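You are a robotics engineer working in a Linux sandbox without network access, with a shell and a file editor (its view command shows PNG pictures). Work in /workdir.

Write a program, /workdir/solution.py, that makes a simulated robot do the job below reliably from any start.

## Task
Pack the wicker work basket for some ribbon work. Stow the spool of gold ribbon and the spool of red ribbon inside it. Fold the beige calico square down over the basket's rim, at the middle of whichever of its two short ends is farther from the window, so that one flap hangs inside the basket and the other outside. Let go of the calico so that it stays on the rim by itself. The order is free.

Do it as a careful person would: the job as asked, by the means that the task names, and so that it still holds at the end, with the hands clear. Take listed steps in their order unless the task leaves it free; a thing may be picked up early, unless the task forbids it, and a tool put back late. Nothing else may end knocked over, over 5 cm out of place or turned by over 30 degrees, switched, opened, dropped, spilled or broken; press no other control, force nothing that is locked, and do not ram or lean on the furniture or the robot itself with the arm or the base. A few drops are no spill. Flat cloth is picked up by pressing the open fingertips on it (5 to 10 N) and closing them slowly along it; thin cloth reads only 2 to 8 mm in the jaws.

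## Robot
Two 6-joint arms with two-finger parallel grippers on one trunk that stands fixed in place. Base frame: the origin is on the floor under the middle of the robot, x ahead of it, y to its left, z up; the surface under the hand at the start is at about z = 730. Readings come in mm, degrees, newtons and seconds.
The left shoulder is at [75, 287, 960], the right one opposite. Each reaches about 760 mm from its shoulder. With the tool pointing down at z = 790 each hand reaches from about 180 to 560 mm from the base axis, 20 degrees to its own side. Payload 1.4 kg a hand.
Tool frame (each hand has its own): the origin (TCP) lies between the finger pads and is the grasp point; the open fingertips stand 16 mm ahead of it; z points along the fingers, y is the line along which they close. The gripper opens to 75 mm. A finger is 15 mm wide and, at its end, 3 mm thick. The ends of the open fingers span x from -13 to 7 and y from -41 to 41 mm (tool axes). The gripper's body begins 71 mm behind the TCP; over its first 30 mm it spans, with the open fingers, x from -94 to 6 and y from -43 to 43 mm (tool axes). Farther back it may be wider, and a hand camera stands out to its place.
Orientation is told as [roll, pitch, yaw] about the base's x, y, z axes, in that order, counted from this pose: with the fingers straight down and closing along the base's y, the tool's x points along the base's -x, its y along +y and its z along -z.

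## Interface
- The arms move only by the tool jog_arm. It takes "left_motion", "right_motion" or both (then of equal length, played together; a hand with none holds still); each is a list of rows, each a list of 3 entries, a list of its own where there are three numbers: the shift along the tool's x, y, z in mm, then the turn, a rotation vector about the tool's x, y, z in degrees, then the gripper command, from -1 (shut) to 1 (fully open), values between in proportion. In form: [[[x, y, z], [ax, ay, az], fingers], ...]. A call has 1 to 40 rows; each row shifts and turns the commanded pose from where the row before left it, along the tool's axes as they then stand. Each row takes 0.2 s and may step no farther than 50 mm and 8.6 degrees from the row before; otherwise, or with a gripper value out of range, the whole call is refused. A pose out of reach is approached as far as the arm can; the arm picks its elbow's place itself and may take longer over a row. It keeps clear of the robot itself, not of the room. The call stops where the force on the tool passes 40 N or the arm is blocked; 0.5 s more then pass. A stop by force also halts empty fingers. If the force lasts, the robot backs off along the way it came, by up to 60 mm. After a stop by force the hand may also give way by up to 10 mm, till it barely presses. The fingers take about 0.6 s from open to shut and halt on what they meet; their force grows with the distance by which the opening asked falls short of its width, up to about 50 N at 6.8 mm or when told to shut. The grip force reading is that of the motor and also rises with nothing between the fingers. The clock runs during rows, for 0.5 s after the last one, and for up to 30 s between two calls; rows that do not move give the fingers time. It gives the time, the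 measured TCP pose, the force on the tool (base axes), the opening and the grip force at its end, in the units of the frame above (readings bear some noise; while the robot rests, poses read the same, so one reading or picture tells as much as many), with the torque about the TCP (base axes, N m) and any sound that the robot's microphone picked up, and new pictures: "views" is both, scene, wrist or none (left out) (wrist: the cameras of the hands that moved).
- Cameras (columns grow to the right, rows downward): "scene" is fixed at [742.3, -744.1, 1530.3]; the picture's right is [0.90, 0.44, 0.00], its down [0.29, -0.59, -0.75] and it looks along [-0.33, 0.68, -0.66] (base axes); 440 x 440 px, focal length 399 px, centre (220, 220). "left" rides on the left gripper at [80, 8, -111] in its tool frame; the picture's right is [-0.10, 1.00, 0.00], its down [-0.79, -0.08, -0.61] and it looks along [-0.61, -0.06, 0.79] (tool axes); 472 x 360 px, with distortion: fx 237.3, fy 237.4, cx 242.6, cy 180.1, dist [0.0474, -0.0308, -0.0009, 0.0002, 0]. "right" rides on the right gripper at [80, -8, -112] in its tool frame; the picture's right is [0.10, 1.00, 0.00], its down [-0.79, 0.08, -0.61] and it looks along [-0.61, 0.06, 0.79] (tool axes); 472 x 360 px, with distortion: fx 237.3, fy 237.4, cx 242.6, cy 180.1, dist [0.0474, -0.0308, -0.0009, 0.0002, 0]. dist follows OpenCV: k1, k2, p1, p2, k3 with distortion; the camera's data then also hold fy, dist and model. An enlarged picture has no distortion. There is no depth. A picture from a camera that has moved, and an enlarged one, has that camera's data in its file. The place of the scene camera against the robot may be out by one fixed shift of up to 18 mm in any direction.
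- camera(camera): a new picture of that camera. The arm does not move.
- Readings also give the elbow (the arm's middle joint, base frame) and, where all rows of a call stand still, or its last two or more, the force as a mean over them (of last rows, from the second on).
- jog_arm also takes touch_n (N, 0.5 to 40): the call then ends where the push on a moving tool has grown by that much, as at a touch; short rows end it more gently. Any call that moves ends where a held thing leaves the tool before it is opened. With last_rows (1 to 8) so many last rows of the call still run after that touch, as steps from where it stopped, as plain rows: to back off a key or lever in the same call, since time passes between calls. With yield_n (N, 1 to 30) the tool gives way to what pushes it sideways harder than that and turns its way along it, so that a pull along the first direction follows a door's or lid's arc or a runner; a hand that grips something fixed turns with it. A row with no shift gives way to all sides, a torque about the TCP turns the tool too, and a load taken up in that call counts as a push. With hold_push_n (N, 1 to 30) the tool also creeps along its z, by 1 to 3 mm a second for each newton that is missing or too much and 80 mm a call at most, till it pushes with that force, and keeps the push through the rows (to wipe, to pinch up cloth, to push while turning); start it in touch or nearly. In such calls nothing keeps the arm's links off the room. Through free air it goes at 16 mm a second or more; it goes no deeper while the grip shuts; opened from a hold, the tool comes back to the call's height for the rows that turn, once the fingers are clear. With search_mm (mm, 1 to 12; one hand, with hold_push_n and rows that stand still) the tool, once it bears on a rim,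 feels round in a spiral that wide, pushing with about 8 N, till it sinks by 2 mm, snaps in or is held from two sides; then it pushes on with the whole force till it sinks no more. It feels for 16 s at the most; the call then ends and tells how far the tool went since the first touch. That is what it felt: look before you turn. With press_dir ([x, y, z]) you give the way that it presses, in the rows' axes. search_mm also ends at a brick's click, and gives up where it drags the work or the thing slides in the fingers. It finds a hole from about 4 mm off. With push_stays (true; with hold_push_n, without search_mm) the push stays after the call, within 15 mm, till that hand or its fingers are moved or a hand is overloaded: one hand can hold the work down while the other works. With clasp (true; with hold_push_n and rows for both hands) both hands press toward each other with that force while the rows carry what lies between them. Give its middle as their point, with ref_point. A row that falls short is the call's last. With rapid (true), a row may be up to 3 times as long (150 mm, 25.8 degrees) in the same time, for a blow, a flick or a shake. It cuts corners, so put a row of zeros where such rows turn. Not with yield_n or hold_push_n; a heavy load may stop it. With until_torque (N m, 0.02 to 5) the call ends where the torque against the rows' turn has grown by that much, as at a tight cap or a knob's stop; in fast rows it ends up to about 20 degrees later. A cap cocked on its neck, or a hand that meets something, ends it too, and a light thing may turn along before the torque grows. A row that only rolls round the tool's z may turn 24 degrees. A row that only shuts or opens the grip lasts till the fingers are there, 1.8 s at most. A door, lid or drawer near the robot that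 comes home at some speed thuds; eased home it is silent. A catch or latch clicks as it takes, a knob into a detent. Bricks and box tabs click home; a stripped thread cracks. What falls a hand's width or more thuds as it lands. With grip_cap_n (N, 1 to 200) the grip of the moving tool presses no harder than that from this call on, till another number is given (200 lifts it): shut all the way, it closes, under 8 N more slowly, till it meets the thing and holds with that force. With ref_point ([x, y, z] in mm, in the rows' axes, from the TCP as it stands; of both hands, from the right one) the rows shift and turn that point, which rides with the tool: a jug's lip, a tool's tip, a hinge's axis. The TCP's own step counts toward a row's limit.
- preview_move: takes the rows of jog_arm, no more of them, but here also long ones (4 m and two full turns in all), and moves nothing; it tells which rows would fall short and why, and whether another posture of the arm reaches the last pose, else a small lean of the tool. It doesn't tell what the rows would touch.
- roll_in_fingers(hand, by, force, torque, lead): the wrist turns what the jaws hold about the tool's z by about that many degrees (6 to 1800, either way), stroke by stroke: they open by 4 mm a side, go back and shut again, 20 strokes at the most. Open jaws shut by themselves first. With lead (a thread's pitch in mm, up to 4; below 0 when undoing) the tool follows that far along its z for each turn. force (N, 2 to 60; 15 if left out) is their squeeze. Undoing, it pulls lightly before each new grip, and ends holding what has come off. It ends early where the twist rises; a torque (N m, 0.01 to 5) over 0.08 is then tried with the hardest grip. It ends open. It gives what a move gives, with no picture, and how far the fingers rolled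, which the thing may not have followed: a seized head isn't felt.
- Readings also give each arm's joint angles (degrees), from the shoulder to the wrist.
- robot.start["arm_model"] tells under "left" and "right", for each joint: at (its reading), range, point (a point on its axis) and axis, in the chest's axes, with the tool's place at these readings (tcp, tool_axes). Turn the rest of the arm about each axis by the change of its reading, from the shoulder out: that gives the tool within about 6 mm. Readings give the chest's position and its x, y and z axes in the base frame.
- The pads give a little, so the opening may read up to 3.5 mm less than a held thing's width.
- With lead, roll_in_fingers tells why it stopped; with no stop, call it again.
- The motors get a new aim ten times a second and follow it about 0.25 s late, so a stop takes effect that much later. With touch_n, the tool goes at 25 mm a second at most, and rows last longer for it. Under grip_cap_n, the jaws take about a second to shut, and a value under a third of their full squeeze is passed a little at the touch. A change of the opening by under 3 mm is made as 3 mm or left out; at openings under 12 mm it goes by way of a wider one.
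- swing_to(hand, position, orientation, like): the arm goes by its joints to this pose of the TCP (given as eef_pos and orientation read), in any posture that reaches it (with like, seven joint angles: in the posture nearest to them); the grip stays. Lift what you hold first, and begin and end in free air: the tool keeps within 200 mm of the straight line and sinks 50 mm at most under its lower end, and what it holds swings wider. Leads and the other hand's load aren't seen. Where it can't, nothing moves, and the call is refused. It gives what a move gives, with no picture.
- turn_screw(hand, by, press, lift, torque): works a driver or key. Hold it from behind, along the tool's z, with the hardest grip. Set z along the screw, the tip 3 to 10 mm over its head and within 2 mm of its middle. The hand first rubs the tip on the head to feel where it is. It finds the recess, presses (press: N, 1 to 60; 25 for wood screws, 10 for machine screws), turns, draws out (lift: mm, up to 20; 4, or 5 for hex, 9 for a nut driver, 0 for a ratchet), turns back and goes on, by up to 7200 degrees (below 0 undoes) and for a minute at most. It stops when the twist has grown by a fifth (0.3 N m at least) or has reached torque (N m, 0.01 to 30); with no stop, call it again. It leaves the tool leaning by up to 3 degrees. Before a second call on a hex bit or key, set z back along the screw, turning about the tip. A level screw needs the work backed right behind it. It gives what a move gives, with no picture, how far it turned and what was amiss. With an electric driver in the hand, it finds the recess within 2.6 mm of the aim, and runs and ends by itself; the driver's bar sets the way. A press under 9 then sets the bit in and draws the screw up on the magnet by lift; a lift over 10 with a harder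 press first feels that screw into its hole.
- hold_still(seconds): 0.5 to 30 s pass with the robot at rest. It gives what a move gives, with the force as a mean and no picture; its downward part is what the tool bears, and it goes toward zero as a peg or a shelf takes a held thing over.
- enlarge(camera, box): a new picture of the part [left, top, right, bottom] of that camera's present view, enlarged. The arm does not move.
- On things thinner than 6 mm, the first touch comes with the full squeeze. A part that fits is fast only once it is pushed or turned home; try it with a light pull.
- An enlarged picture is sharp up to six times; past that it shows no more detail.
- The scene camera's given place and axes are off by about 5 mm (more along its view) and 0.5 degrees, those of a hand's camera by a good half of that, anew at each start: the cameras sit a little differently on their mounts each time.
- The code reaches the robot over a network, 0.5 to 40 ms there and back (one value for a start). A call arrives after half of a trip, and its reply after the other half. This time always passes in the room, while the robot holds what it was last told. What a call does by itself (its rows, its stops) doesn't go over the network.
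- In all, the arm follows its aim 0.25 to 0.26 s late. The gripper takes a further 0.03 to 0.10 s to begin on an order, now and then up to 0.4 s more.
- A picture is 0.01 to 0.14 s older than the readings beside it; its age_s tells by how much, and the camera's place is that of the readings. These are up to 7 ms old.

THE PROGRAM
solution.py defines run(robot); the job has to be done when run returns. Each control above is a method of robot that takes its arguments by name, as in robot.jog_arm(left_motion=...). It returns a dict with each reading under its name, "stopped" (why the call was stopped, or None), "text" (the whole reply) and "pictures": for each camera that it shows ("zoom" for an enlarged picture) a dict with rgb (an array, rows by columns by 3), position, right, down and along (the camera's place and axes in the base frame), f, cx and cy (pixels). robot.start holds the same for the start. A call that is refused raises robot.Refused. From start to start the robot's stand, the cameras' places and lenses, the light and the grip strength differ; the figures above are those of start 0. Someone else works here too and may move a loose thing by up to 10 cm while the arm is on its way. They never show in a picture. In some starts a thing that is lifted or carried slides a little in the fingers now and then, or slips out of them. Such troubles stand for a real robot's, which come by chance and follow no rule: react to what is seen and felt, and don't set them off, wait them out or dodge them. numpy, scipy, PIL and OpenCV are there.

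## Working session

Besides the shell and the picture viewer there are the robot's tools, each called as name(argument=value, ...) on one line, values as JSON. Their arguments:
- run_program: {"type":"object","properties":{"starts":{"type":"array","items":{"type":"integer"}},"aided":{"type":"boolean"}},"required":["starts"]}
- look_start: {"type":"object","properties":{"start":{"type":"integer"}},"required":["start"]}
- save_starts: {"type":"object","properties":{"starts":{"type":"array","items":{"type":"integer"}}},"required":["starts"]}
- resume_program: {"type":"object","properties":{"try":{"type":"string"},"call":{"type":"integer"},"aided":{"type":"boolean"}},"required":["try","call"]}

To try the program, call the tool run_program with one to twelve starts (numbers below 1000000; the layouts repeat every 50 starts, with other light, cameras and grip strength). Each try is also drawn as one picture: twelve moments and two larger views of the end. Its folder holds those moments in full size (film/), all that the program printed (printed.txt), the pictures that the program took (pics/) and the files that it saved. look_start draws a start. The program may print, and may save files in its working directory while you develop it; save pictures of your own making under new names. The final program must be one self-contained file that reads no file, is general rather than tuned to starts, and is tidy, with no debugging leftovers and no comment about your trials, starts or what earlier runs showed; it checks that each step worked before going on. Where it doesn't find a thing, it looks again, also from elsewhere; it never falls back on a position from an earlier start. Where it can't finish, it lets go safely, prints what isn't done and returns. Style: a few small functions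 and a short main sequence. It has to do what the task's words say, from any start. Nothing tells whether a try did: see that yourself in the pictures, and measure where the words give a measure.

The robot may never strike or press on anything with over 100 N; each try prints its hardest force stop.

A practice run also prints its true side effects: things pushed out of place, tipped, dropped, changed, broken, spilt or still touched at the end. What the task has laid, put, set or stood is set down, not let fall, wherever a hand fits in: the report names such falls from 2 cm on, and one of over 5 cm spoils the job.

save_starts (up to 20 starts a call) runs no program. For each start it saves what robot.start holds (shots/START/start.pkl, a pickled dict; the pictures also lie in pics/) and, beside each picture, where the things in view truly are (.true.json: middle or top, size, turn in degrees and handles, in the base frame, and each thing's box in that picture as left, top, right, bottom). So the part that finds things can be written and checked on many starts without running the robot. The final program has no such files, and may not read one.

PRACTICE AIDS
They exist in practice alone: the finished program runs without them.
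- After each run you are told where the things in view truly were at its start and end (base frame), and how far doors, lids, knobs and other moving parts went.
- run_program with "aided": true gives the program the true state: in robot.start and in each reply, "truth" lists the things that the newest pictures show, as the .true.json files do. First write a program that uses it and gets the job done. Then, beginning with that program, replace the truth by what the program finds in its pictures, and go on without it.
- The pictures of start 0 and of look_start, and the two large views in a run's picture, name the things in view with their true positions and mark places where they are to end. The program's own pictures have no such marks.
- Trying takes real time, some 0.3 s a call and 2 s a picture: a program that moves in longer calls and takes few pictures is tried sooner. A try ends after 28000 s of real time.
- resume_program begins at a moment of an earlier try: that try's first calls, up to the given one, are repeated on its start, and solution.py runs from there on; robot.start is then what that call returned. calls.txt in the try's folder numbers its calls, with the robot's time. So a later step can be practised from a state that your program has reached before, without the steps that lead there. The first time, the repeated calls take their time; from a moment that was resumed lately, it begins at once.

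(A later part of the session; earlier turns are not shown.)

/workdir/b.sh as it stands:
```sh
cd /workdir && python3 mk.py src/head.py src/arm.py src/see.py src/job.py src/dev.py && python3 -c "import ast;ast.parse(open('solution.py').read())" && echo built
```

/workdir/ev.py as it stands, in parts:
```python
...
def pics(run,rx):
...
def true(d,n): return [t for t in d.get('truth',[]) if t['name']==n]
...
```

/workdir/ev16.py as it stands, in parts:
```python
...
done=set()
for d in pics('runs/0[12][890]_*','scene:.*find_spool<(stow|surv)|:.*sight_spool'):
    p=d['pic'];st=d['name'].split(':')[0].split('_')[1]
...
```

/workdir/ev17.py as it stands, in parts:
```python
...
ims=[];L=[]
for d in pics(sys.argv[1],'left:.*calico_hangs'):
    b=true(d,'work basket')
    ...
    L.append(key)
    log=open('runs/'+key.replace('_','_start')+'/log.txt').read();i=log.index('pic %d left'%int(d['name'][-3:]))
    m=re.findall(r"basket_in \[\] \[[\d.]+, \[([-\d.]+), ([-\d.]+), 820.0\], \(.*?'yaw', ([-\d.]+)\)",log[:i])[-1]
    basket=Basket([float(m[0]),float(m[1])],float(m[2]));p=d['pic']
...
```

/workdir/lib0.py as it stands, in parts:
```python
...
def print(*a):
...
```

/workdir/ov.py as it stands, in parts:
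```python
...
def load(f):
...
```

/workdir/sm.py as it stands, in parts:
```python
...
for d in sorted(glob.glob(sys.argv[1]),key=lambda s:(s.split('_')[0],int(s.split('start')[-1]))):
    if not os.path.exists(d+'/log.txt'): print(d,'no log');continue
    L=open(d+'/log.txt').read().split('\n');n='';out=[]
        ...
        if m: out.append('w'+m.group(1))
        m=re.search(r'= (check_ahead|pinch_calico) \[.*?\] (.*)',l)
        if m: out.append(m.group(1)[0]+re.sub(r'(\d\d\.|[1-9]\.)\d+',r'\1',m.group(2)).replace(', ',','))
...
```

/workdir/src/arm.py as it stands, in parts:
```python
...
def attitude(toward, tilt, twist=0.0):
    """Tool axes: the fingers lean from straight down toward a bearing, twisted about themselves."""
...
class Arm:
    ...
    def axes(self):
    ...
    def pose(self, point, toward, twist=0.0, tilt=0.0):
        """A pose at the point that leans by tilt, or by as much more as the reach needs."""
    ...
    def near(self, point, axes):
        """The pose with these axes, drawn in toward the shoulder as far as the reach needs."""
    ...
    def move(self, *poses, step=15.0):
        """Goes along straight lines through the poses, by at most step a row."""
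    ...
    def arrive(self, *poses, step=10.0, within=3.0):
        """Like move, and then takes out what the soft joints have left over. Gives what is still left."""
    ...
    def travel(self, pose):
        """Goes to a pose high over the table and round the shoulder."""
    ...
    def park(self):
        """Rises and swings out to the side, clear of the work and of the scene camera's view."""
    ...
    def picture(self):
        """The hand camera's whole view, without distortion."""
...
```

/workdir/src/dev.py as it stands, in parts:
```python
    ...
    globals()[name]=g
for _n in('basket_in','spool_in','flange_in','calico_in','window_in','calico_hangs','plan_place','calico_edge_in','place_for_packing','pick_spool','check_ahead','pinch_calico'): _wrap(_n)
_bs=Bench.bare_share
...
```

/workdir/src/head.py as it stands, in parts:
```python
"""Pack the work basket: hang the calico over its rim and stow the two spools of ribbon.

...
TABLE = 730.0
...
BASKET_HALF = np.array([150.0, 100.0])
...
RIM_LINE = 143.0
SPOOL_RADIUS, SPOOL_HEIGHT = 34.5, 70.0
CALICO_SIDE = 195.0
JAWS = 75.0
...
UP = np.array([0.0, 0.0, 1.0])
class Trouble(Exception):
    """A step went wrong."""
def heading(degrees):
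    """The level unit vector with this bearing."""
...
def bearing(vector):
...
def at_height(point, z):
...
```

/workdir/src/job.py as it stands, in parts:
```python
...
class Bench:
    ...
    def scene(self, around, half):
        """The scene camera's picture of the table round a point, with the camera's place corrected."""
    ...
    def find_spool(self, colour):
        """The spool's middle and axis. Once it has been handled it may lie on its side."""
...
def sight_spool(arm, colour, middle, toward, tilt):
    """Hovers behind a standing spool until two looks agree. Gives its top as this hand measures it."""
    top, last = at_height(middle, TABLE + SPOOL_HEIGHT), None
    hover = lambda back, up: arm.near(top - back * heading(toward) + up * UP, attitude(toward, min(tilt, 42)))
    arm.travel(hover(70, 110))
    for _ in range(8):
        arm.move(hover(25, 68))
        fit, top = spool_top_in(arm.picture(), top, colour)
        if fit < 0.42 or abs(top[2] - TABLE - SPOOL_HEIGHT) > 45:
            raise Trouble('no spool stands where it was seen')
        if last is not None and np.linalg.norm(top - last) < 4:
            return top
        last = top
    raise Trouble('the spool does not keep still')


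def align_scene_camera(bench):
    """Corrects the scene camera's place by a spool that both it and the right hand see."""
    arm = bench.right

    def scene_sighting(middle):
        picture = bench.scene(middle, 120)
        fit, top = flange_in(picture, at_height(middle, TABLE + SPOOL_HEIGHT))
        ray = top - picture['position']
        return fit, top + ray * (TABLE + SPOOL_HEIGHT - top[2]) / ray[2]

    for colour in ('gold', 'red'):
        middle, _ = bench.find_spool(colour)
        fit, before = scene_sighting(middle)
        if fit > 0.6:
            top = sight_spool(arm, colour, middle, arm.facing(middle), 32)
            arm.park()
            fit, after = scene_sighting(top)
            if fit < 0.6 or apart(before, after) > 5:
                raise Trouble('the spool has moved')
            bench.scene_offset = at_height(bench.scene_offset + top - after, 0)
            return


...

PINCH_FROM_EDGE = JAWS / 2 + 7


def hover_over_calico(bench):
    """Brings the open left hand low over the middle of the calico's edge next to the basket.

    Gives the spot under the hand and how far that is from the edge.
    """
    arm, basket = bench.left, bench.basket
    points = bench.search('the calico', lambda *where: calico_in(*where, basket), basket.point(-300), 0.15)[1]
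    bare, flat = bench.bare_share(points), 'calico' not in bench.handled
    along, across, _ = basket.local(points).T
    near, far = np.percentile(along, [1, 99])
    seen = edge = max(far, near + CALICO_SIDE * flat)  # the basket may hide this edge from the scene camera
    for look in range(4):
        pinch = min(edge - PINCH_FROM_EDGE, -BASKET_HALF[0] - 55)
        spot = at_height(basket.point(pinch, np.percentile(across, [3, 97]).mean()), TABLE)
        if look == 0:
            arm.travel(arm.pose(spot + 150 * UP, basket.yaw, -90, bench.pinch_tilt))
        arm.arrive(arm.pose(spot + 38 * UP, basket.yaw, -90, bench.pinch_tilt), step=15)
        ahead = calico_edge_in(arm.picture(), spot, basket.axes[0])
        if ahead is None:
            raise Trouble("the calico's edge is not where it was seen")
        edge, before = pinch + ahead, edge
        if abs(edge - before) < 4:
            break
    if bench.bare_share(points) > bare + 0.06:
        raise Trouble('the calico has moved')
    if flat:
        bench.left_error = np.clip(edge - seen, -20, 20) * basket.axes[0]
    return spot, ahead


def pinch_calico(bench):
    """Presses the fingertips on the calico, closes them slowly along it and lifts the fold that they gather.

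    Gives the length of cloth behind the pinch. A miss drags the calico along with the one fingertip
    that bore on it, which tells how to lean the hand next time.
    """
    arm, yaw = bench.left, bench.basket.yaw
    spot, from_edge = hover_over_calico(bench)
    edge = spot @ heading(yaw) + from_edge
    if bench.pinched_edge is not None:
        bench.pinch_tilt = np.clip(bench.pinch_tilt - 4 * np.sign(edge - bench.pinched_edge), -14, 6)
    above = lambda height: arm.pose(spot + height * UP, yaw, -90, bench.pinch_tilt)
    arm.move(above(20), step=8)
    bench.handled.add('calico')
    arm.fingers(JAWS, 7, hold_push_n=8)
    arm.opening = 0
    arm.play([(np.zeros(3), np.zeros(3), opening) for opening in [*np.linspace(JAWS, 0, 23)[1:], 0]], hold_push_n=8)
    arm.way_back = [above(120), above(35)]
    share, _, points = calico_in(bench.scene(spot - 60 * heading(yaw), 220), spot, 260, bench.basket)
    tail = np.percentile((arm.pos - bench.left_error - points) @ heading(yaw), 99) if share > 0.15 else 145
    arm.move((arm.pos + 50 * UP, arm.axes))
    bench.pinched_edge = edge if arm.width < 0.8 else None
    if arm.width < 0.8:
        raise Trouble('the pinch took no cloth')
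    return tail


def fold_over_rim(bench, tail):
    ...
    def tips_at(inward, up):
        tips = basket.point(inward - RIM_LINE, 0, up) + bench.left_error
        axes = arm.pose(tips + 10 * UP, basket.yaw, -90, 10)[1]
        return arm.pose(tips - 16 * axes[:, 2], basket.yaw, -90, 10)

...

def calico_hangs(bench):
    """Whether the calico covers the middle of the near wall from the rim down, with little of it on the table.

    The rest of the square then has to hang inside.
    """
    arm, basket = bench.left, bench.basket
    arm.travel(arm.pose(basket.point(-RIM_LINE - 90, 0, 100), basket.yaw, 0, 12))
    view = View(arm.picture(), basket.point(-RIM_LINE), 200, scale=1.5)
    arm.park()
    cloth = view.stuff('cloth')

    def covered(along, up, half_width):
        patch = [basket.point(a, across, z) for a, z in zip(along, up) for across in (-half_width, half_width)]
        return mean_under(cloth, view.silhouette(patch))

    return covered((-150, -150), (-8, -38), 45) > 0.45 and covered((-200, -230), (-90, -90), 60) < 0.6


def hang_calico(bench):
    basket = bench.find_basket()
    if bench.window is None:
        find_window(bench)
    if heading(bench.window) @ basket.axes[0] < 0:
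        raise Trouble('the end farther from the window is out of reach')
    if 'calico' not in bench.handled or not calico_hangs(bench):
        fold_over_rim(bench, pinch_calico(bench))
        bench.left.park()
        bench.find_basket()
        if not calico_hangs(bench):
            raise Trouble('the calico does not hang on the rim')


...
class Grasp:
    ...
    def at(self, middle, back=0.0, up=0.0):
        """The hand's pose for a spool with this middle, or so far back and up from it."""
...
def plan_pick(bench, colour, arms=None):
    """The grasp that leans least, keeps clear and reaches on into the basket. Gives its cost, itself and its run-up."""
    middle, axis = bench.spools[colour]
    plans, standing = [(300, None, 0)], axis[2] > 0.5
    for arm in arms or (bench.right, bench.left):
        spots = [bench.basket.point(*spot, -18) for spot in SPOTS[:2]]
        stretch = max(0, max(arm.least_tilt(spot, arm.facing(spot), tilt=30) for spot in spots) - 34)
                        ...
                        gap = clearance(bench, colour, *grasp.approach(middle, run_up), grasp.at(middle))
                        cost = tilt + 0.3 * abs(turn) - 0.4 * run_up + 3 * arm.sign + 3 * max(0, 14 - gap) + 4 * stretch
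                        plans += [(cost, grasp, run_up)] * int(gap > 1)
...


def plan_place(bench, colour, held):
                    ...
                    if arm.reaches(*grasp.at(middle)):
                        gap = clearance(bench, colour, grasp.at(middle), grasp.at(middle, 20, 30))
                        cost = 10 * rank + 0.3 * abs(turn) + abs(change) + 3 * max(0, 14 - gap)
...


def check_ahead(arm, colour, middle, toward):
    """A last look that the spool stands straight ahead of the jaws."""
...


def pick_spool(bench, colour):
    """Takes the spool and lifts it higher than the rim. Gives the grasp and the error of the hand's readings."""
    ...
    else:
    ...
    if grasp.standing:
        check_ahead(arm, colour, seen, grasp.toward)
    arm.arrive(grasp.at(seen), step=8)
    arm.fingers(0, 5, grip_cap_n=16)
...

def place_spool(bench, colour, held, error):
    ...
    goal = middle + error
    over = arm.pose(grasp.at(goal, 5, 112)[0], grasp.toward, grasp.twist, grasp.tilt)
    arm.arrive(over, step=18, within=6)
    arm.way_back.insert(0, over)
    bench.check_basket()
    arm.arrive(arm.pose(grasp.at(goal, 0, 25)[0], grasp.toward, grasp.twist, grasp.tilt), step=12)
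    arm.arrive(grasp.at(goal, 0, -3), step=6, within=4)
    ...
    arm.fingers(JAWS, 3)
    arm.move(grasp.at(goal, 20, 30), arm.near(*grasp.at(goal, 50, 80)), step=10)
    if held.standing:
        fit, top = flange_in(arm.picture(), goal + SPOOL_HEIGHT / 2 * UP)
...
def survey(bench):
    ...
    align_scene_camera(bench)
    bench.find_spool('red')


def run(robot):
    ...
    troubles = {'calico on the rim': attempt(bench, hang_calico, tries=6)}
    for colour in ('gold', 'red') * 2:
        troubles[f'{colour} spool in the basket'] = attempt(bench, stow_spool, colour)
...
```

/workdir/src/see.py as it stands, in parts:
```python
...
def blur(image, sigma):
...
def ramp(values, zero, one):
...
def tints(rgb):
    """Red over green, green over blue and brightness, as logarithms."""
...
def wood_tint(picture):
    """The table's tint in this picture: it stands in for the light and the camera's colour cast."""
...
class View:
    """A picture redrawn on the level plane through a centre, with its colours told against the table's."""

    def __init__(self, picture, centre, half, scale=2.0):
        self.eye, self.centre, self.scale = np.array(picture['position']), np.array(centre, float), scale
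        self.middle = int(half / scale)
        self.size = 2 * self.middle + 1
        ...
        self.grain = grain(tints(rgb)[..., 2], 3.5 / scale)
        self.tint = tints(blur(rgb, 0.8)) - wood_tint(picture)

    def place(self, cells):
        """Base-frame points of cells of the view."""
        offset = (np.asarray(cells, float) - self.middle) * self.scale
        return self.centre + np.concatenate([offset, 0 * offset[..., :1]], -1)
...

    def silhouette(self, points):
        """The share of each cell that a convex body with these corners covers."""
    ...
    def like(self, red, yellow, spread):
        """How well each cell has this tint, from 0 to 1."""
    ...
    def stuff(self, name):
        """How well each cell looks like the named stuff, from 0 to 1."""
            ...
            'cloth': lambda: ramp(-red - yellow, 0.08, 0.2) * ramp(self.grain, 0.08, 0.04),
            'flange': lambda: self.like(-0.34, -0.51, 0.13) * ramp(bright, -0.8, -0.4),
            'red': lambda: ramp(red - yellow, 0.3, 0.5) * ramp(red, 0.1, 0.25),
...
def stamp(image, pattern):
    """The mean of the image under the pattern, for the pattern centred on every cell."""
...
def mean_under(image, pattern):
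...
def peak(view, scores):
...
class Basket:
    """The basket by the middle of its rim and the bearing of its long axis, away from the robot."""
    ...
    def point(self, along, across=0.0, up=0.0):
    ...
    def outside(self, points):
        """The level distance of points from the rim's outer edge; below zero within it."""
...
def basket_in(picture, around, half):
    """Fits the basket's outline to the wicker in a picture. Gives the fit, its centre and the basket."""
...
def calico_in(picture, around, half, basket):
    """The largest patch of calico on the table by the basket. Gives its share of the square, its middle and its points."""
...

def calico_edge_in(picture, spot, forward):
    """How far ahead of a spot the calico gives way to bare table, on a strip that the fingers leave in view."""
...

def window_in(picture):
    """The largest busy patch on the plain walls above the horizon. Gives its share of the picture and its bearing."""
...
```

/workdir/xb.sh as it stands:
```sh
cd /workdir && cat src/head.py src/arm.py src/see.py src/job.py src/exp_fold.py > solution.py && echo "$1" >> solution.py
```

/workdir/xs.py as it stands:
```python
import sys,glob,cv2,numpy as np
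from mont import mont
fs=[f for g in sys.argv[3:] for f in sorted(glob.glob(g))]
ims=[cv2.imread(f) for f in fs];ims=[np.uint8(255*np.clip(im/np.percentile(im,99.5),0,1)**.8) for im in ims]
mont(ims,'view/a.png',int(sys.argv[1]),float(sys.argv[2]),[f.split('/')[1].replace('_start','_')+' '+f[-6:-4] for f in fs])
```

```bash
cd /workdir && python3 - <<'E'
def edit(path):
    global j,P
    P=path;j=open(path).read()
def sub(a,b):
    global j
    assert j.count(a)==1,(j.count(a),a)
    j=j.replace(a,b);open(P,'w').write(j)
def between(a,b,new):
    global j
    i=j.index(a);k=j.index(b,i);j=j[:i]+new+j[k:];open(P,'w').write(j)
edit('src/see.py')
sub('''    """A picture redrawn on the level plane through a centre, with its colours told against the table's."""

    def __init__(self, picture, centre, half, scale=2.0):
        self.eye, self.centre, self.scale = np.array(picture['position']), np.array(centre, float), scale
''','''    """A picture redrawn on a plane through a centre, with its colours told against the table's.

    The plane is level, unless the directions of its rows and columns are given.
    """

    def __init__(self, picture, centre, half, scale=2.0, axes=np.eye(3)[:2]):
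        self.eye, self.centre = np.array(picture['position']), np.array(centre, float)
        self.scale, self.axes = scale, np.array(axes)
''')
sub("        self.tint = tints(blur(rgb, 0.8)) - wood_tint(picture)\n","        self.wood = wood_tint(picture)\n        self.tint = tints(blur(rgb, 0.8)) - self.wood\n")
between("        offset = (np.asarray(cells, float)","    def silhouette",'''        return self.centre + (np.asarray(cells, float) - self.middle) * self.scale @ self.axes

    def cells(self, points):
        """Where base-frame points, on the plane or off it, show in the view."""
        rays, normal = np.asarray(points) - self.eye, np.cross(*self.axes)
        depth = np.maximum(rays @ normal / ((self.centre - self.eye) @ normal), 1e-3)
        return (self.eye + rays / depth[..., None] - self.centre) @ self.axes.T / self.scale + self.middle

''')
sub("'flange': lambda: self.like(-0.34, -0.51, 0.13) * ramp(bright, -0.8, -0.4),","'flange': lambda: np.maximum(self.like(-0.34, -0.51, 0.13), self.like(*-self.wood[:2], 0.1)) * ramp(bright, -0.8, -0.4),")
between("def calico_edge_in","def window_in",'''def ribbon_in(picture, middle, colour):
    """Seeks a standing spool's ribbon from the side. Gives how well it shows, and how far left of the middle."""
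    left = heading(bearing(middle - picture['position']) + 90)
    view = View(picture, middle, 70, axes=(left, UP))
    fit, found = peak(view, stamp(view.stuff(colour), np.ones((17, 27))))
    return fit, (found - middle) @ left


def calico_edge_in(picture, spot, forward, aside):
    """How far ahead of a spot the calico gives way to bare table, on a strip so far to the left of it."""
    view = View(picture, spot, 140, scale=1.0)
    ahead, left = np.arange(-40, 100), np.cross(UP, forward)
    strip = spot + ahead[:, None, None] * forward + (aside + np.arange(-15, 15, 3))[:, None] * left
    warmth = cv2.remap(view.tint[..., 0] + view.tint[..., 1], np.float32(view.cells(strip)), None, cv2.INTER_LINEAR).mean(1)
    rise = np.convolve(warmth, [1, 1, 1, 0, 0, 0, -1, -1, -1], 'valid') / 3
    return ahead[4 + np.argmax(rise > max(0.15, 0.7 * rise.max()))] + 2 if rise.max() > 0.15 else None


def flap_in(picture, basket):
    """How long the calico looks on the outside of the basket's near wall, at its middle."""
    view = View(picture, basket.point(-BASKET_HALF[0], 0, -70), 130, axes=(basket.axes[1], UP))
    strip = (view.stuff('cloth') * (view.tint[..., 2] > -1.2))[:, view.middle - 20:view.middle + 21]
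    return view.scale * np.sum(strip.mean(1) > 0.3)


''')
edit('src/job.py')
sub("""    hover = lambda back, up: arm.near(top - back * heading(toward) + up * UP, attitude(toward, min(tilt, 42)))
    arm.travel(hover(70, 110))
    for _ in range(8):
        arm.move(hover(25, 68))
""","""    axes = attitude(toward, min(tilt, 38))
    hover = lambda back: arm.near(top - back * axes[:, 2], axes)
    arm.travel(hover(130))
    for _ in range(8):
        arm.move(hover(75))
""")
sub("""            bench.scene_offset = at_height(bench.scene_offset + top - after, 0)
""","""            bench.scene_offset = at_height(bench.scene_offset + top - after, 0)
            bench.spools.clear()
""")
sub("    bench.find_spool('red')\n","    for colour in COLOURS:\n        bench.find_spool(colour)\n")
sub("    for colour in ('gold', 'red'):\n        middle, _","    for colour in COLOURS:\n        middle, _")
sub("for colour in ('gold', 'red') * 2:","for colour in COLOURS * 2:")
sub("PINCH_FROM_EDGE = JAWS / 2 + 7\n","PINCH_FROM_EDGE = JAWS / 2 + 7\nPINCH_ASIDE = 18.0  # the fingers are wedges that widen to the right, so the tips belong left of the middle\n")
sub("basket.point(pinch, np.percentile(across, [3, 97]).mean())","basket.point(pinch, np.percentile(across, [3, 97]).mean() + PINCH_ASIDE)")
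sub("calico_edge_in(arm.picture(), spot, basket.axes[0])","calico_edge_in(arm.picture(), spot, basket.axes[0], 12)")
sub("basket.point(inward - RIM_LINE, 0, up)","basket.point(inward - RIM_LINE, PINCH_ASIDE, up)")
between("    share, _, points = calico_in(bench.scene(spot - 60","    arm.move((arm.pos + 50",'''    tail = 110 + (calico_edge_in(arm.picture(), at_height(arm.pos - 110 * heading(yaw), TABLE), -heading(yaw), 70) or 40)
''')
between("def calico_hangs","def hang_calico",'''def calico_hangs(bench):
    """Whether the calico covers the middle of the near rim, with a fair part of it outside.

    The rest of the square then has to hang inside.
    """
    arm, basket = bench.left, bench.basket
    rim = [basket.point(inward - RIM_LINE, across) for inward in (-7, 7) for across in (-35, 35)]
    view = View(bench.scene(basket.point(-RIM_LINE), 150), basket.point(-RIM_LINE), 80)
    bare = mean_under(view.stuff('wicker'), view.silhouette(rim))
    arm.travel(arm.pose(basket.point(-RIM_LINE - 90, 0, 100), basket.yaw, 0, 12))
    flap = flap_in(arm.picture(), basket)
    arm.park()
    return bare < 0.5 and 55 < flap < 190


''')
sub("cost = tilt + 0.3 * abs(turn)","cost = tilt + 2 * max(0, tilt - 36) + 0.3 * abs(turn)")
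between("def check_ahead","def pick_spool","")
sub("        check_ahead(arm, colour, seen, grasp.toward)\n","""        fit, aside = ribbon_in(arm.picture(), seen, colour)
        if fit < 0.3 or abs(aside) > 14:
            raise Trouble('the spool is not ahead of the jaws')
""")
sub("    arm.move(grasp.at(goal, 20, 30), arm.near(*grasp.at(goal, 50, 80)), step=10)\n","    arm.move(above(8, 50), arm.near(*grasp.at(goal, 40, 85)), step=10)\n")
sub("    over = arm.pose(grasp.at(goal, 5, 112)[0], grasp.toward, grasp.twist, grasp.tilt)\n    arm.arrive(over, step=18, within=6)\n    arm.way_back.insert(0, over)\n",
    "    above = lambda back, up: arm.pose(grasp.at(goal, back, up)[0], grasp.toward, grasp.twist, grasp.tilt)\n    arm.arrive(above(5, 112), step=18, within=6)\n    arm.way_back.insert(0, above(5, 112))\n")
sub("arm.arrive(arm.pose(grasp.at(goal, 0, 25)[0], grasp.toward, grasp.twist, grasp.tilt), step=12)","arm.arrive(above(0, 25), step=12)")
sub("grasp.at(middle), grasp.at(middle, 20, 30))","grasp.at(middle), grasp.at(middle, 15, 30))")
edit('src/head.py')
sub("SPOOL_RADIUS, SPOOL","COLOURS = ('gold', 'red')\nSPOOL_RADIUS, SPOOL")
edit('src/dev.py')
sub("'check_ahead'","'ribbon_in','flap_in'")
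edit('sm.py')
sub("(check_ahead|pinch_calico)","(ribbon_in|pinch_calico|flap_in)")
E
bash b.sh
cat > ev18.py <<'E'
from ev import *
import sys
for d in pics('runs/020_*',':.*check_ahead'):
    p=d['pic'];key=d['name'].split(':')[0]
    log=open('runs/'+key.replace('_','_start')+'/log.txt').read();i=log.index('pic %d '%int(d['name'][-3:]))
    m=np.array(eval(re.findall(r"flange_in \[\] \[[\d.]+, (\[.*?\])",log[:i])[-1]))-35*UP;col=re.findall(r"plan_place \['(\w+)",log[:i])[-1]
    print(key,col[0],'%.2f %.0f'%ribbon_in(p,m,col),end=' | ')
print()
for d in pics('runs/0[12][890]_*','left:.*calico_hangs'):
    key=d['name'].split(':')[0];n=int(d['name'][-3:])
    log=open('runs/'+key.replace('_','_start')+'/log.txt').read();i=log.index('pic %d left'%n)
    m=re.findall(r"basket_in \[\] \[[\d.]+, \[([-\d.]+), ([-\d.]+), 820.0\], \(.*?'yaw', ([-\d.]+)\)",log[:i])[-1]
    basket=Basket([float(m[0]),float(m[1])],float(m[2]))
    s=pickle.load(open('runs/'+key.replace('_','_start')+'/p%03d.pkl'%(n-1),'rb'))
    bare=-1
    if s['cam']=='scene':
        tb=np.array(true(s,'work basket')[0]['centre']);b2=basket_in(s['pic'],tb,260)[2]
        rim=[b2.point(i-RIM_LINE,a) for i in(-7,7) for a in(-35,35)];v=View(s['pic'],b2.point(-RIM_LINE),80);bare=mean_under(v.stuff('wicker'),v.silhouette(rim))
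    if key!='020_24' or n<30: print(d['name'][1:],'%.2f'%bare,int(flap_in(d['pic'],basket)),end=' | ')
E
python3 ev18.py; python3 ev14.py 'runs/020_*' | tail -2
```

```text
built
020_15 g 0.81 -4 | 020_15 r 0.94 -4 | 020_19 g 0.80 -2 | 020_19 r 0.93 -2 | 020_2 g 0.83 0 | 020_2 r 0.91 0 | 020_21 g 0.76 -10 | 020_21 r 0.91 -4 | 020_22 g 0.85 0 | 020_22 r 0.91 0 | 020_23 g 0.75 -6 | 020_23 g 0.72 -8 | 020_24 g 0.84 2 | 020_24 r 0.91 0 | 020_3 g 0.80 -6 | 020_3 r 0.93 2 | 
18_11:021 0.00 110 | 18_11:063 0.01 120 | 18_12:022 0.08 112 | 18_12:108 0.18 108 | 18_13:021 0.01 108 | 18_13:054 0.00 114 | 18_14:022 0.00 134 | 18_14:055 0.02 142 | 18_15:033 0.04 84 | 18_15:036 0.03 86 | 18_15:044 0.04 86 | 18_15:052 0.03 86 | 18_15:097 0.02 122 | 18_16:020 0.00 50 | 18_16:023 0.00 46 | 18_16:031 0.01 86 | 18_16:064 0.04 70 | 18_18:020 0.06 90 | 18_18:056 0.12 144 | 18_2:020 0.90 94 | 18_2:031 0.88 108 | 18_2:043 0.17 52 | 18_2:046 0.17 50 | 18_2:054 0.22 48 | 18_2:062 0.28 48 | 18_2:119 0.24 78 | 18_2:127 0.24 84 | 18_2:135 0.24 70 | 18_3:020 0.66 88 | 18_3:030 0.04 110 | 18_3:120 0.04 112 | 18_5:020 0.08 144 | 18_5:065 0.17 108 | 19_12:022 0.09 138 | 19_12:071 0.24 134 | 19_15:021 0.02 192 | 19_15:054 0.02 170 | 19_16:021 0.03 158 | 19_16:054 0.25 130 | 19_17:021 0.06 106 | 19_17:054 0.01 100 | 19_19:020 0.13 80 | 19_19:091 0.00 102 | 19_2:021 0.04 104 | 19_2:084 0.08 110 | 19_20:021 0.03 190 | 19_20:054 0.06 122 | 19_3:020 0.00 88 | 19_3:115 0.00 100 | 20_15:022 0.00 106 | 20_15:053 0.00 132 | 20_19:021 0.01 76 | 20_19:052 0.19 92 | 20_2:022 0.00 100 | 20_2:053 0.04 86 | 20_21:022 0.00 204 | 20_21:059 0.00 202 | 20_22:024 0.18 132 | 20_22:064 0.23 86 | 20_23:022 0.00 240 | 20_23:128 0.00 160 | 20_24:021 0.00 134 | 20_24:024 0.00 122 | 20_3:021 0.00 92 | 20_3:058 0.02 90 | 69
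fit ex ey ez range t [0.66 0.67 0.78 0.85 0.86] [-7.11 -6.28  0.77 10.24 11.07] [-28.   -15.34   1.58   8.28  12.32] [-17.39 -12.18  -2.44  14.59  24.86] [-3.4  -1.91  2.6   9.04  9.89] [0.15 0.16 0.17 0.31 0.32]
```

```bash
cd /workdir && sed -i 's/55 < flap < 190/55 < flap < 245/; s/abs(aside) > 14/abs(aside) > 16/' src/job.py && bash b.sh
```

```text
built
```

run_program(starts=[2,19,23,24,25,26,27,28], aided=true)

```text
start 2: the program ran to its end; ended at 203 s after 152 calls; force stops 0; side effects: none; picture: runs/023_start2/film.png
truly, at the start (base frame, mm): ribbon spool middle [556.0, -193.0, 765.0], turned 32.0 degrees; work basket middle [655.0, 60.0, 775.0], turned 0.0 degrees; ribbon spool middle [590.0, -85.0, 765.0], turned -90.0 degrees; calico square middle [360.0, 101.0, 731.0], its own corners [[254.0, 201.0, 731.0], [256.0, 7.0, 732.0], [453.0, 8.0, 733.0], [451.0, 201.0, 732.0]], 100% lying open; woven pouch middle [343.0, -447.0, 747.0]; dotted lining middle [315.0, -578.0, 733.0], its own corners [[217.0, -512.0, 733.0], [318.0, -690.0, 734.0], [403.0, -621.0, 736.0], [323.0, -489.0, 746.0]], 100% lying open; gold strap end middle [320.0, -338.0, 732.0]; gold strap middle [434.0, -352.0, 760.0]; woven pouch middle [415.0, -326.0, 748.0]; flowered ribbon end middle [501.0, -518.0, 734.0]; flowered ribbon middle [564.0, -533.0, 734.0]; leather tag middle [555.0, 244.0, 731.0], turned -82.0 degrees; gold ribbon middle [477.0, -208.0, 731.0]; crochet hook middle [510.0, -166.0, 732.0], turned -90.0 degrees
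truly, at the end (base frame, mm): ribbon spool middle [674.0, 32.0, 774.0], turned 60.0 degrees; work basket middle [654.0, 55.0, 775.0], turned -4.0 degrees; ribbon spool middle [601.0, 98.0, 773.0], turned -65.0 degrees; calico square middle [515.0, 66.0, 786.0], its own corners [[492.0, 147.0, 732.0], [490.0, 2.0, 731.0], [548.0, -11.0, 741.0], [515.0, 127.0, 827.0]], 22% lying open; dotted lining middle [315.0, -578.0, 733.0], its own corners [[217.0, -512.0, 733.0], [318.0, -690.0, 734.0], [403.0, -621.0, 736.0], [323.0, -489.0, 746.0]], 100% lying open; woven pouch middle [343.0, -447.0, 747.0]; pressing board middle [375.0, 490.0, 741.0], turned -90.0 degrees; gold strap end middle [320.0, -338.0, 732.0]; sponge middle [-110.0, 690.0, 816.0]; gold strap middle [434.0, -352.0, 760.0]; iron heat dial middle [400.0, 840.0, 817.0], turned to 0.0 degrees (shut 0.0, open 270.0); woven pouch middle [415.0, -326.0, 747.0]; flowered ribbon end middle [501.0, -518.0, 734.0]; iron middle [385.0, 840.0, 814.0], turned 0.0 degrees; heatproof iron rest middle [385.0, 840.0, 734.0], turned -90.0 degrees
truly, parts that move: iron heat dial turns from 0 (shut) to 270 (open) degrees: 0 at the start, 0 to 0 on the way, 0 at the end; eyelet press lever turns from 0 (shut) to 40 (open) degrees: -0 at the start, -0 to -0 on the way, -0 at the end
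done: calico on the rim
done: gold spool in the basket
done: red spool in the basket
done: basket back in its place

start 19: the program ran to its end; ended at 275 s after 208 calls; force stops 0; side effects: none; picture: runs/023_start19/film.png
truly, at the start (base frame, mm): ribbon spool middle [556.0, -143.0, 765.0], turned 32.0 degrees; work basket middle [655.0, 110.0, 775.0], turned 0.0 degrees; ribbon spool middle [590.0, -35.0, 765.0], turned -90.0 degrees; calico square middle [360.0, 151.0, 731.0], its own corners [[254.0, 251.0, 731.0], [256.0, 57.0, 732.0], [453.0, 58.0, 733.0], [451.0, 251.0, 732.0]], 100% lying open; woven pouch middle [343.0, -397.0, 747.0]; dotted lining middle [315.0, -528.0, 733.0], its own corners [[217.0, -462.0, 733.0], [318.0, -640.0, 734.0], [403.0, -571.0, 736.0], [323.0, -439.0, 746.0]], 100% lying open; gold strap end middle [320.0, -288.0, 732.0]; gold strap middle [434.0, -302.0, 760.0]; woven pouch middle [415.0, -276.0, 748.0]; flowered ribbon end middle [501.0, -468.0, 734.0]; flowered ribbon middle [564.0, -483.0, 734.0]; leather tag middle [555.0, 294.0, 731.0], turned -82.0 degrees; leather tag middle [607.0, 290.0, 731.0], turned -91.0 degrees; gold ribbon middle [477.0, -158.0, 731.0]
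truly, at the end (base frame, mm): ribbon spool middle [663.0, 81.0, 774.0], turned 81.0 degrees; work basket middle [653.0, 125.0, 775.0], turned 6.0 degrees; ribbon spool middle [590.0, -35.0, 765.0], turned -90.0 degrees; calico square middle [522.0, 109.0, 780.0], its own corners [[503.0, 210.0, 735.0], [524.0, 20.0, 731.0], [559.0, 44.0, 742.0], [553.0, 192.0, 741.0]], 30% lying open; dotted lining middle [315.0, -528.0, 733.0], its own corners [[217.0, -462.0, 733.0], [318.0, -640.0, 734.0], [403.0, -571.0, 736.0], [323.0, -439.0, 746.0]], 100% lying open; pressing board middle [375.0, 540.0, 741.0], turned -90.0 degrees; woven pouch middle [343.0, -397.0, 747.0]; gold strap end middle [320.0, -288.0, 732.0]; sponge middle [-110.0, 740.0, 816.0]; gold strap middle [434.0, -302.0, 760.0]; flowered ribbon end middle [501.0, -468.0, 734.0]; woven pouch middle [415.0, -276.0, 747.0]; iron heat dial middle [400.0, 890.0, 817.0], turned to 0.0 degrees (shut 0.0, open 270.0)
truly, parts that move: iron heat dial turns from 0 (shut) to 270 (open) degrees: 0 at the start, 0 to 0 on the way, 0 at the end; eyelet press lever turns from 0 (shut) to 40 (open) degrees: -0 at the start, -0 to -0 on the way, -0 at the end; eyelet press ram slides from 0 (shut) to 22 (open) mm: -0 at the start, -0 to -0 on the way, -0 at the end
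done: calico on the rim
done: gold spool in the basket
NOT DONE: red spool in the basket: no free spot in the basket is in reach for the red spool
done: basket back in its place

start 23: the program ran to its end; ended at 306 s after 229 calls; force stops 0; side effects: none; picture: runs/023_start23/film.png
truly, at the start (base frame, mm): ribbon spool middle [556.0, -93.0, 765.0], turned 32.0 degrees; work basket middle [655.0, 160.0, 775.0], turned 0.0 degrees; ribbon spool middle [590.0, 15.0, 765.0], turned -90.0 degrees; calico square middle [360.0, 201.0, 731.0], its own corners [[254.0, 301.0, 731.0], [256.0, 107.0, 732.0], [453.0, 108.0, 733.0], [451.0, 301.0, 732.0]], 100% lying open; woven pouch middle [343.0, -347.0, 747.0]; dotted lining middle [315.0, -478.0, 733.0], its own corners [[217.0, -412.0, 733.0], [318.0, -590.0, 734.0], [403.0, -521.0, 736.0], [323.0, -389.0, 746.0]], 100% lying open; gold strap end middle [320.0, -238.0, 732.0]; gold strap middle [434.0, -252.0, 760.0]; flowered ribbon end middle [501.0, -418.0, 734.0]; woven pouch middle [415.0, -226.0, 748.0]; flowered ribbon middle [564.0, -433.0, 734.0]; crochet hook middle [510.0, -66.0, 732.0], turned -90.0 degrees; leather tag middle [555.0, 344.0, 731.0], turned -82.0 degrees; gold ribbon middle [477.0, -108.0, 731.0]
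truly, at the end (base frame, mm): ribbon spool middle [726.0, 162.0, 774.0], turned 70.0 degrees; work basket middle [652.0, 177.0, 775.0], turned 4.0 degrees; ribbon spool middle [599.0, 178.0, 773.0], turned -50.0 degrees; calico square middle [518.0, 162.0, 786.0], its own corners [[507.0, 201.0, 754.0], [507.0, 107.0, 737.0], [573.0, 92.0, 746.0], [521.0, 245.0, 768.0]], 24% lying open; dotted lining middle [315.0, -478.0, 733.0], its own corners [[217.0, -412.0, 733.0], [318.0, -590.0, 734.0], [403.0, -521.0, 736.0], [323.0, -389.0, 746.0]], 100% lying open; pressing board middle [375.0, 590.0, 741.0], turned -90.0 degrees; woven pouch middle [343.0, -347.0, 747.0]; flowered ribbon end middle [501.0, -418.0, 734.0]; gold strap end middle [320.0, -238.0, 732.0]; gold strap middle [434.0, -252.0, 760.0]
done: calico on the rim
done: gold spool in the basket
done: red spool in the basket
done: basket back in its place

start 24: the program ran to its end; ended at 212 s after 151 calls; force stops 0; side effects: none; picture: runs/023_start24/film.png
truly, at the start (base frame, mm): ribbon spool middle [606.0, -193.0, 765.0], turned 32.0 degrees; work basket middle [705.0, 60.0, 775.0], turned 0.0 degrees; ribbon spool middle [640.0, -85.0, 765.0], turned -90.0 degrees; calico square middle [410.0, 101.0, 731.0], its own corners [[304.0, 201.0, 731.0], [306.0, 7.0, 732.0], [503.0, 8.0, 733.0], [501.0, 201.0, 732.0]], 100% lying open; woven pouch middle [393.0, -447.0, 747.0]; dotted lining middle [365.0, -578.0, 733.0], its own corners [[267.0, -512.0, 733.0], [368.0, -690.0, 734.0], [453.0, -621.0, 736.0], [373.0, -489.0, 746.0]], 100% lying open; gold strap end middle [370.0, -338.0, 732.0]; gold strap middle [484.0, -352.0, 760.0]; woven pouch middle [465.0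, -326.0, 748.0]; flowered ribbon end middle [551.0, -517.0, 734.0]
truly, at the end (base frame, mm): ribbon spool middle [656.0, 89.0, 774.0], turned 61.0 degrees; work basket middle [701.0, 57.0, 775.0], turned 1.0 degrees; ribbon spool middle [717.0, 32.0, 773.0], turned -75.0 degrees; calico square middle [570.0, 68.0, 783.0], its own corners [[546.0, 149.0, 744.0], [553.0, -4.0, 740.0], [585.0, -12.0, 739.0], [571.0, 124.0, 765.0]], 31% lying open; dotted lining middle [365.0, -578.0, 733.0], its own corners [[267.0, -512.0, 733.0], [368.0, -690.0, 734.0], [453.0, -621.0, 736.0], [373.0, -489.0, 746.0]], 100% lying open; sponge middle [-60.0, 690.0, 816.0]; woven pouch middle [393.0, -447.0, 747.0]; pressing board middle [425.0, 490.0, 741.0], turned -90.0 degrees; gold strap end middle [371.0, -338.0, 732.0]; spray bottle middle [-50.0, 880.0, 935.0], turned -90.0 degrees; iron heat dial middle [450.0, 840.0, 817.0], turned to 0.0 degrees (shut 0.0, open 270.0); gold strap middle [484.0, -352.0, 760.0]; woven pouch middle [465.0, -326.0, 747.0]; iron middle [435.0, 840.0, 814.0], turned 0.0 degrees
truly, parts that move: iron heat dial turns from 0 (shut) to 270 (open) degrees: 0 at the start, 0 to 0 on the way, 0 at the end
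done: calico on the rim
done: gold spool in the basket
done: red spool in the basket
done: basket back in its place

start 25: the program ran to its end; ended at 249 s after 178 calls; force stops 0; side effects: none; picture: runs/023_start25/film.png
truly, at the start (base frame, mm): ribbon spool middle [556.0, -143.0, 765.0], turned 32.0 degrees; work basket middle [655.0, 110.0, 775.0], turned 0.0 degrees; ribbon spool middle [590.0, -35.0, 765.0], turned -90.0 degrees; calico square middle [360.0, 151.0, 731.0], its own corners [[254.0, 251.0, 731.0], [256.0, 57.0, 732.0], [453.0, 58.0, 733.0], [451.0, 251.0, 732.0]], 100% lying open; woven pouch middle [343.0, -397.0, 747.0]; dotted lining middle [315.0, -528.0, 733.0], its own corners [[217.0, -462.0, 733.0], [318.0, -640.0, 734.0], [403.0, -571.0, 736.0], [323.0, -439.0, 746.0]], 100% lying open; gold strap end middle [320.0, -288.0, 732.0]; gold strap middle [434.0, -302.0, 760.0]; woven pouch middle [415.0, -276.0, 748.0]; flowered ribbon end middle [501.0, -467.0, 734.0]; flowered ribbon middle [564.0, -483.0, 734.0]; leather tag middle [555.0, 294.0, 731.0], turned -82.0 degrees; crochet hook middle [510.0, -116.0, 732.0], turned -90.0 degrees; gold ribbon middle [477.0, -158.0, 731.0]; leather tag middle [607.0, 290.0, 731.0], turned -91.0 degrees
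truly, at the end (base frame, mm): ribbon spool middle [733.0, 84.0, 774.0], turned 63.0 degrees; work basket middle [658.0, 123.0, 775.0], turned 0.0 degrees; ribbon spool middle [619.0, 143.0, 773.0], turned -58.0 degrees; calico square middle [528.0, 123.0, 786.0], its own corners [[482.0, 185.0, 756.0], [506.0, 55.0, 737.0], [581.0, 46.0, 743.0], [528.0, 158.0, 748.0]], 31% lying open; dotted lining middle [315.0, -528.0, 733.0], its own corners [[217.0, -462.0, 733.0], [318.0, -640.0, 734.0], [403.0, -571.0, 736.0], [323.0, -439.0, 746.0]], 100% lying open; woven pouch middle [343.0, -397.0, 747.0]; pressing board middle [375.0, 540.0, 741.0], turned -90.0 degrees; gold strap end middle [321.0, -288.0, 732.0]; gold strap middle [434.0, -302.0, 760.0]; flowered ribbon end middle [501.0, -467.0, 734.0]; woven pouch middle [415.0, -276.0, 747.0]
truly, parts that move: eyelet press lever turns from 0 (shut) to 40 (open) degrees: -0 at the start, -0 to -0 on the way, -0 at the end
done: calico on the rim
done: gold spool in the basket
done: red spool in the basket
done: basket back in its place

start 26: the program ran to its end; ended at 231 s after 158 calls; force stops 0; side effects: none; picture: runs/023_start26/film.png
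truly, at the start (base frame, mm): ribbon spool middle [556.0, -193.0, 765.0], turned 32.0 degrees; work basket middle [655.0, 60.0, 775.0], turned 0.0 degrees; ribbon spool middle [590.0, -85.0, 765.0], turned -90.0 degrees; calico square middle [360.0, 101.0, 731.0], its own corners [[254.0, 201.0, 731.0], [256.0, 7.0, 732.0], [453.0, 8.0, 733.0], [451.0, 201.0, 732.0]], 100% lying open; woven pouch middle [343.0, -447.0, 747.0]; dotted lining middle [315.0, -578.0, 733.0], its own corners [[217.0, -512.0, 733.0], [318.0, -690.0, 734.0], [403.0, -621.0, 736.0], [323.0, -489.0, 746.0]], 100% lying open; gold strap end middle [320.0, -338.0, 732.0]; gold strap middle [434.0, -352.0, 760.0]; woven pouch middle [415.0, -326.0, 748.0]; flowered ribbon end middle [501.0, -518.0, 734.0]; leather tag middle [555.0, 244.0, 731.0], turned -82.0 degrees; flowered ribbon middle [564.0, -533.0, 734.0]; leather tag middle [607.0, 240.0, 731.0], turned -91.0 degrees; gold ribbon middle [477.0, -208.0, 731.0]; pressing board middle [375.0, 490.0, 741.0], turned -90.0 degrees
truly, at the end (base frame, mm): ribbon spool middle [718.0, 6.0, 774.0], turned 77.0 degrees; work basket middle [647.0, 53.0, 775.0], turned -2.0 degrees; ribbon spool middle [609.0, 83.0, 773.0], turned -64.0 degrees; calico square middle [510.0, 65.0, 783.0], its own corners [[473.0, 118.0, 737.0], [486.0, -3.0, 732.0], [553.0, -21.0, 742.0], [517.0, 136.0, 798.0]], 26% lying open; dotted lining middle [315.0, -578.0, 733.0], its own corners [[217.0, -512.0, 733.0], [318.0, -690.0, 734.0], [403.0, -621.0, 736.0], [323.0, -489.0, 746.0]], 100% lying open; woven pouch middle [343.0, -447.0, 747.0]; pressing board middle [375.0, 490.0, 741.0], turned -90.0 degrees; gold strap end middle [320.0, -338.0, 732.0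]; sponge middle [-110.0, 690.0, 816.0]; gold strap middle [434.0, -352.0, 760.0]; iron heat dial middle [400.0, 840.0, 817.0], turned to 0.0 degrees (shut 0.0, open 270.0); woven pouch middle [415.0, -326.0, 747.0]; flowered ribbon end middle [501.0, -518.0, 734.0]; iron middle [385.0, 840.0, 814.0], turned 0.0 degrees; heatproof iron rest middle [385.0, 840.0, 734.0], turned -90.0 degrees; spray bottle middle [-100.0, 880.0, 935.0], turned -90.0 degrees
truly, parts that move: iron heat dial turns from 0 (shut) to 270 (open) degrees: 0 at the start, 0 to 0 on the way, 0 at the end; eyelet press lever turns from 0 (shut) to 40 (open) degrees: -0 at the start, -0 to -0 on the way, -0 at the end; eyelet press ram slides from 0 (shut) to 22 (open) mm: -0 at the start, -0 to -0 on the way, -0 at the end
done: calico on the rim
done: gold spool in the basket
done: red spool in the basket
done: basket back in its place

start 27: the program ran to its end; ended at 190 s after 154 calls; force stops 0; side effects: none; picture: runs/023_start27/film.png
truly, at the start (base frame, mm): ribbon spool middle [506.0, -93.0, 765.0], turned 32.0 degrees; work basket middle [605.0, 160.0, 775.0], turned 0.0 degrees; ribbon spool middle [540.0, 15.0, 765.0], turned -90.0 degrees; calico square middle [310.0, 201.0, 731.0], its own corners [[204.0, 301.0, 731.0], [206.0, 107.0, 732.0], [403.0, 108.0, 733.0], [401.0, 301.0, 732.0]], 100% lying open; woven pouch middle [293.0, -347.0, 747.0]; dotted lining middle [265.0, -478.0, 733.0], its own corners [[167.0, -412.0, 733.0], [268.0, -590.0, 734.0], [353.0, -521.0, 736.0], [273.0, -389.0, 746.0]], 100% lying open; gold strap middle [384.0, -252.0, 760.0]; flowered ribbon end middle [451.0, -418.0, 734.0]; gold strap end middle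 [270.0, -238.0, 732.0]; woven pouch middle [365.0, -226.0, 748.0]; leather tag middle [505.0, 344.0, 731.0], turned -82.0 degrees; flowered ribbon middle [514.0, -433.0, 734.0]; leather tag middle [557.0, 340.0, 731.0], turned -91.0 degrees; leather tag middle [599.0, 336.0, 731.0], turned -100.0 degrees; crochet hook middle [460.0, -66.0, 732.0], turned -90.0 degrees; sparkly teal yarn hank middle [594.0, -276.0, 734.0]
truly, at the end (base frame, mm): ribbon spool middle [607.0, 131.0, 774.0], turned 61.0 degrees; work basket middle [602.0, 172.0, 775.0], turned -6.0 degrees; ribbon spool middle [551.0, 195.0, 773.0], turned -67.0 degrees; calico square middle [463.0, 202.0, 780.0], its own corners [[463.0, 226.0, 730.0], [403.0, 148.0, 732.0], [467.0, 149.0, 762.0], [496.0, 212.0, 742.0]], 29% lying open; dotted lining middle [265.0, -478.0, 733.0], its own corners [[167.0, -412.0, 733.0], [268.0, -590.0, 734.0], [353.0, -521.0, 736.0], [273.0, -389.0, 746.0]], 100% lying open; pressing board middle [325.0, 590.0, 741.0], turned -90.0 degrees; woven pouch middle [293.0, -347.0, 747.0]; flowered ribbon end middle [451.0, -417.0, 734.0]; gold strap end middle [270.0, -238.0, 732.0]; gold strap middle [384.0, -252.0, 760.0]; binder clip arm middle [534.0, -584.0, 741.0], turned to -0.0 degrees (shut 0.0, open 34.0); flowered ribbon middle [514.0, -433.0, 734.0]; woven pouch middle [365.0, -226.0, 747.0]
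truly, parts that move: eyelet press lever turns from 0 (shut) to 40 (open) degrees: -0 at the start, -0 to -0 on the way, -0 at the end; eyelet press ram slides from 0 (shut) to 22 (open) mm: -0 at the start, -0 to -0 on the way, -0 at the end; row counter row key slides from 0 (shut) to 3 (open) mm: -0 at the start, -0 to -0 on the way, -0 at the end; binder clip arm turns from 0 (shut) to 34 (open) degrees: -0 at the start, -0 to -0 on the way, -0 at the end
done: calico on the rim
done: gold spool in the basket
done: red spool in the basket
done: basket back in its place

start 28: the program ran to its end; ended at 260 s after 192 calls; force stops 0; side effects: none; picture: runs/023_start28/film.png
truly, at the start (base frame, mm): ribbon spool middle [606.0, -143.0, 765.0], turned 32.0 degrees; work basket middle [705.0, 110.0, 775.0], turned 0.0 degrees; ribbon spool middle [640.0, -35.0, 765.0], turned -90.0 degrees; calico square middle [410.0, 151.0, 731.0], its own corners [[304.0, 251.0, 731.0], [306.0, 57.0, 732.0], [503.0, 58.0, 733.0], [501.0, 251.0, 732.0]], 100% lying open; woven pouch middle [393.0, -397.0, 747.0]; dotted lining middle [365.0, -528.0, 733.0], its own corners [[267.0, -462.0, 733.0], [368.0, -640.0, 734.0], [453.0, -571.0, 736.0], [373.0, -439.0, 746.0]], 100% lying open; gold strap end middle [370.0, -288.0, 732.0]; gold strap middle [484.0, -302.0, 760.0]; woven pouch middle [465.0, -276.0, 748.0]; flowered ribbon end middle [551.0, -468.0, 734.0]; leather tag middle [605.0, 294.0, 731.0], turned -82.0 degrees; flowered ribbon middle [614.0, -483.0, 734.0]
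truly, at the end (base frame, mm): ribbon spool middle [777.0, 78.0, 774.0], turned 68.0 degrees; work basket middle [696.0, 107.0, 775.0], turned -2.0 degrees; ribbon spool middle [647.0, 113.0, 773.0], turned -46.0 degrees; calico square middle [559.0, 133.0, 780.0], its own corners [[577.0, 236.0, 733.0], [510.0, 70.0, 731.0], [563.0, 83.0, 762.0], [624.0, 186.0, 745.0]], 24% lying open; dotted lining middle [365.0, -528.0, 733.0], its own corners [[267.0, -462.0, 733.0], [368.0, -640.0, 734.0], [453.0, -571.0, 736.0], [373.0, -439.0, 746.0]], 100% lying open; pressing board middle [425.0, 540.0, 741.0], turned -90.0 degrees; woven pouch middle [393.0, -397.0, 747.0]; sponge middle [-60.0, 740.0, 816.0]; gold strap end middle [370.0, -288.0, 732.0]
truly, parts that move: eyelet press ram slides from 0 (shut) to 22 (open) mm: -0 at the start, -0 to -0 on the way, -0 at the end
done: calico on the rim
done: gold spool in the basket
done: red spool in the basket
done: basket back in its place
```

```bash
cd /workdir && python3 sm.py 'runs/023_*' | cut -c1-500; python3 ends.py 'runs/023_*' 4 0.9
```

```text
023_start2 e54 e45 w1.7 e22 p132 f76. r[0.825,-2.] r[0.92,0.0] f82.
023_start19 e43 w1.5 e56 p166 f96. r[0.856,0.0] [108] no free spot in the basket is in reach for the red spool [119] no free spot in the basket is in reach for the red spool [130] no free spot in the basket is in reach for the red spool [141] no free spot in the basket is in reach for the red spool [152] no free spot in the basket is in reach for the red spool [163] no free spot in the basket is in reach for the red spool [174] no free spot in the basket is in reach for the red spool [185] no fr
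023_start23 e53 e45 w1.8 e41 p151 f160. r[0.807,-2.] [86] stopped in row 6 (right hand): the held thing left the tool; the comma r[0.811,-2.] r[0.636,36.] [132] the spool is not ahead of the jaws [143] the spool has moved [154] the spool has moved [165] the spool has moved [176] the spool has moved r[0.903,0.0] f104.
023_start24 e41 w1.9 e39 p149 f78. r[0.85,0.0] r[0.915,-2.] f94.
023_start25 e44 w1.9 e31 p141 f120. r[0.831,2.] r[0.93,4.] f88.
023_start26 e34 e45 w1.8 e47 p157 f88. r[0.808,-4.] r[0.917,-2.] f84.
023_start27 e39 e44 w1.8 e49 p159 f182. r[0.766,0.0] r[0.924,4.] f214.
023_start28 e38 e44 w1.5 e57 p167 f130. r[0.806,-2.] [88] stopped in row 7 (right hand): the held thing left the tool; the comma r[0.809,-2.] [135] the spool has moved r[0.883,-2.] f84.
```

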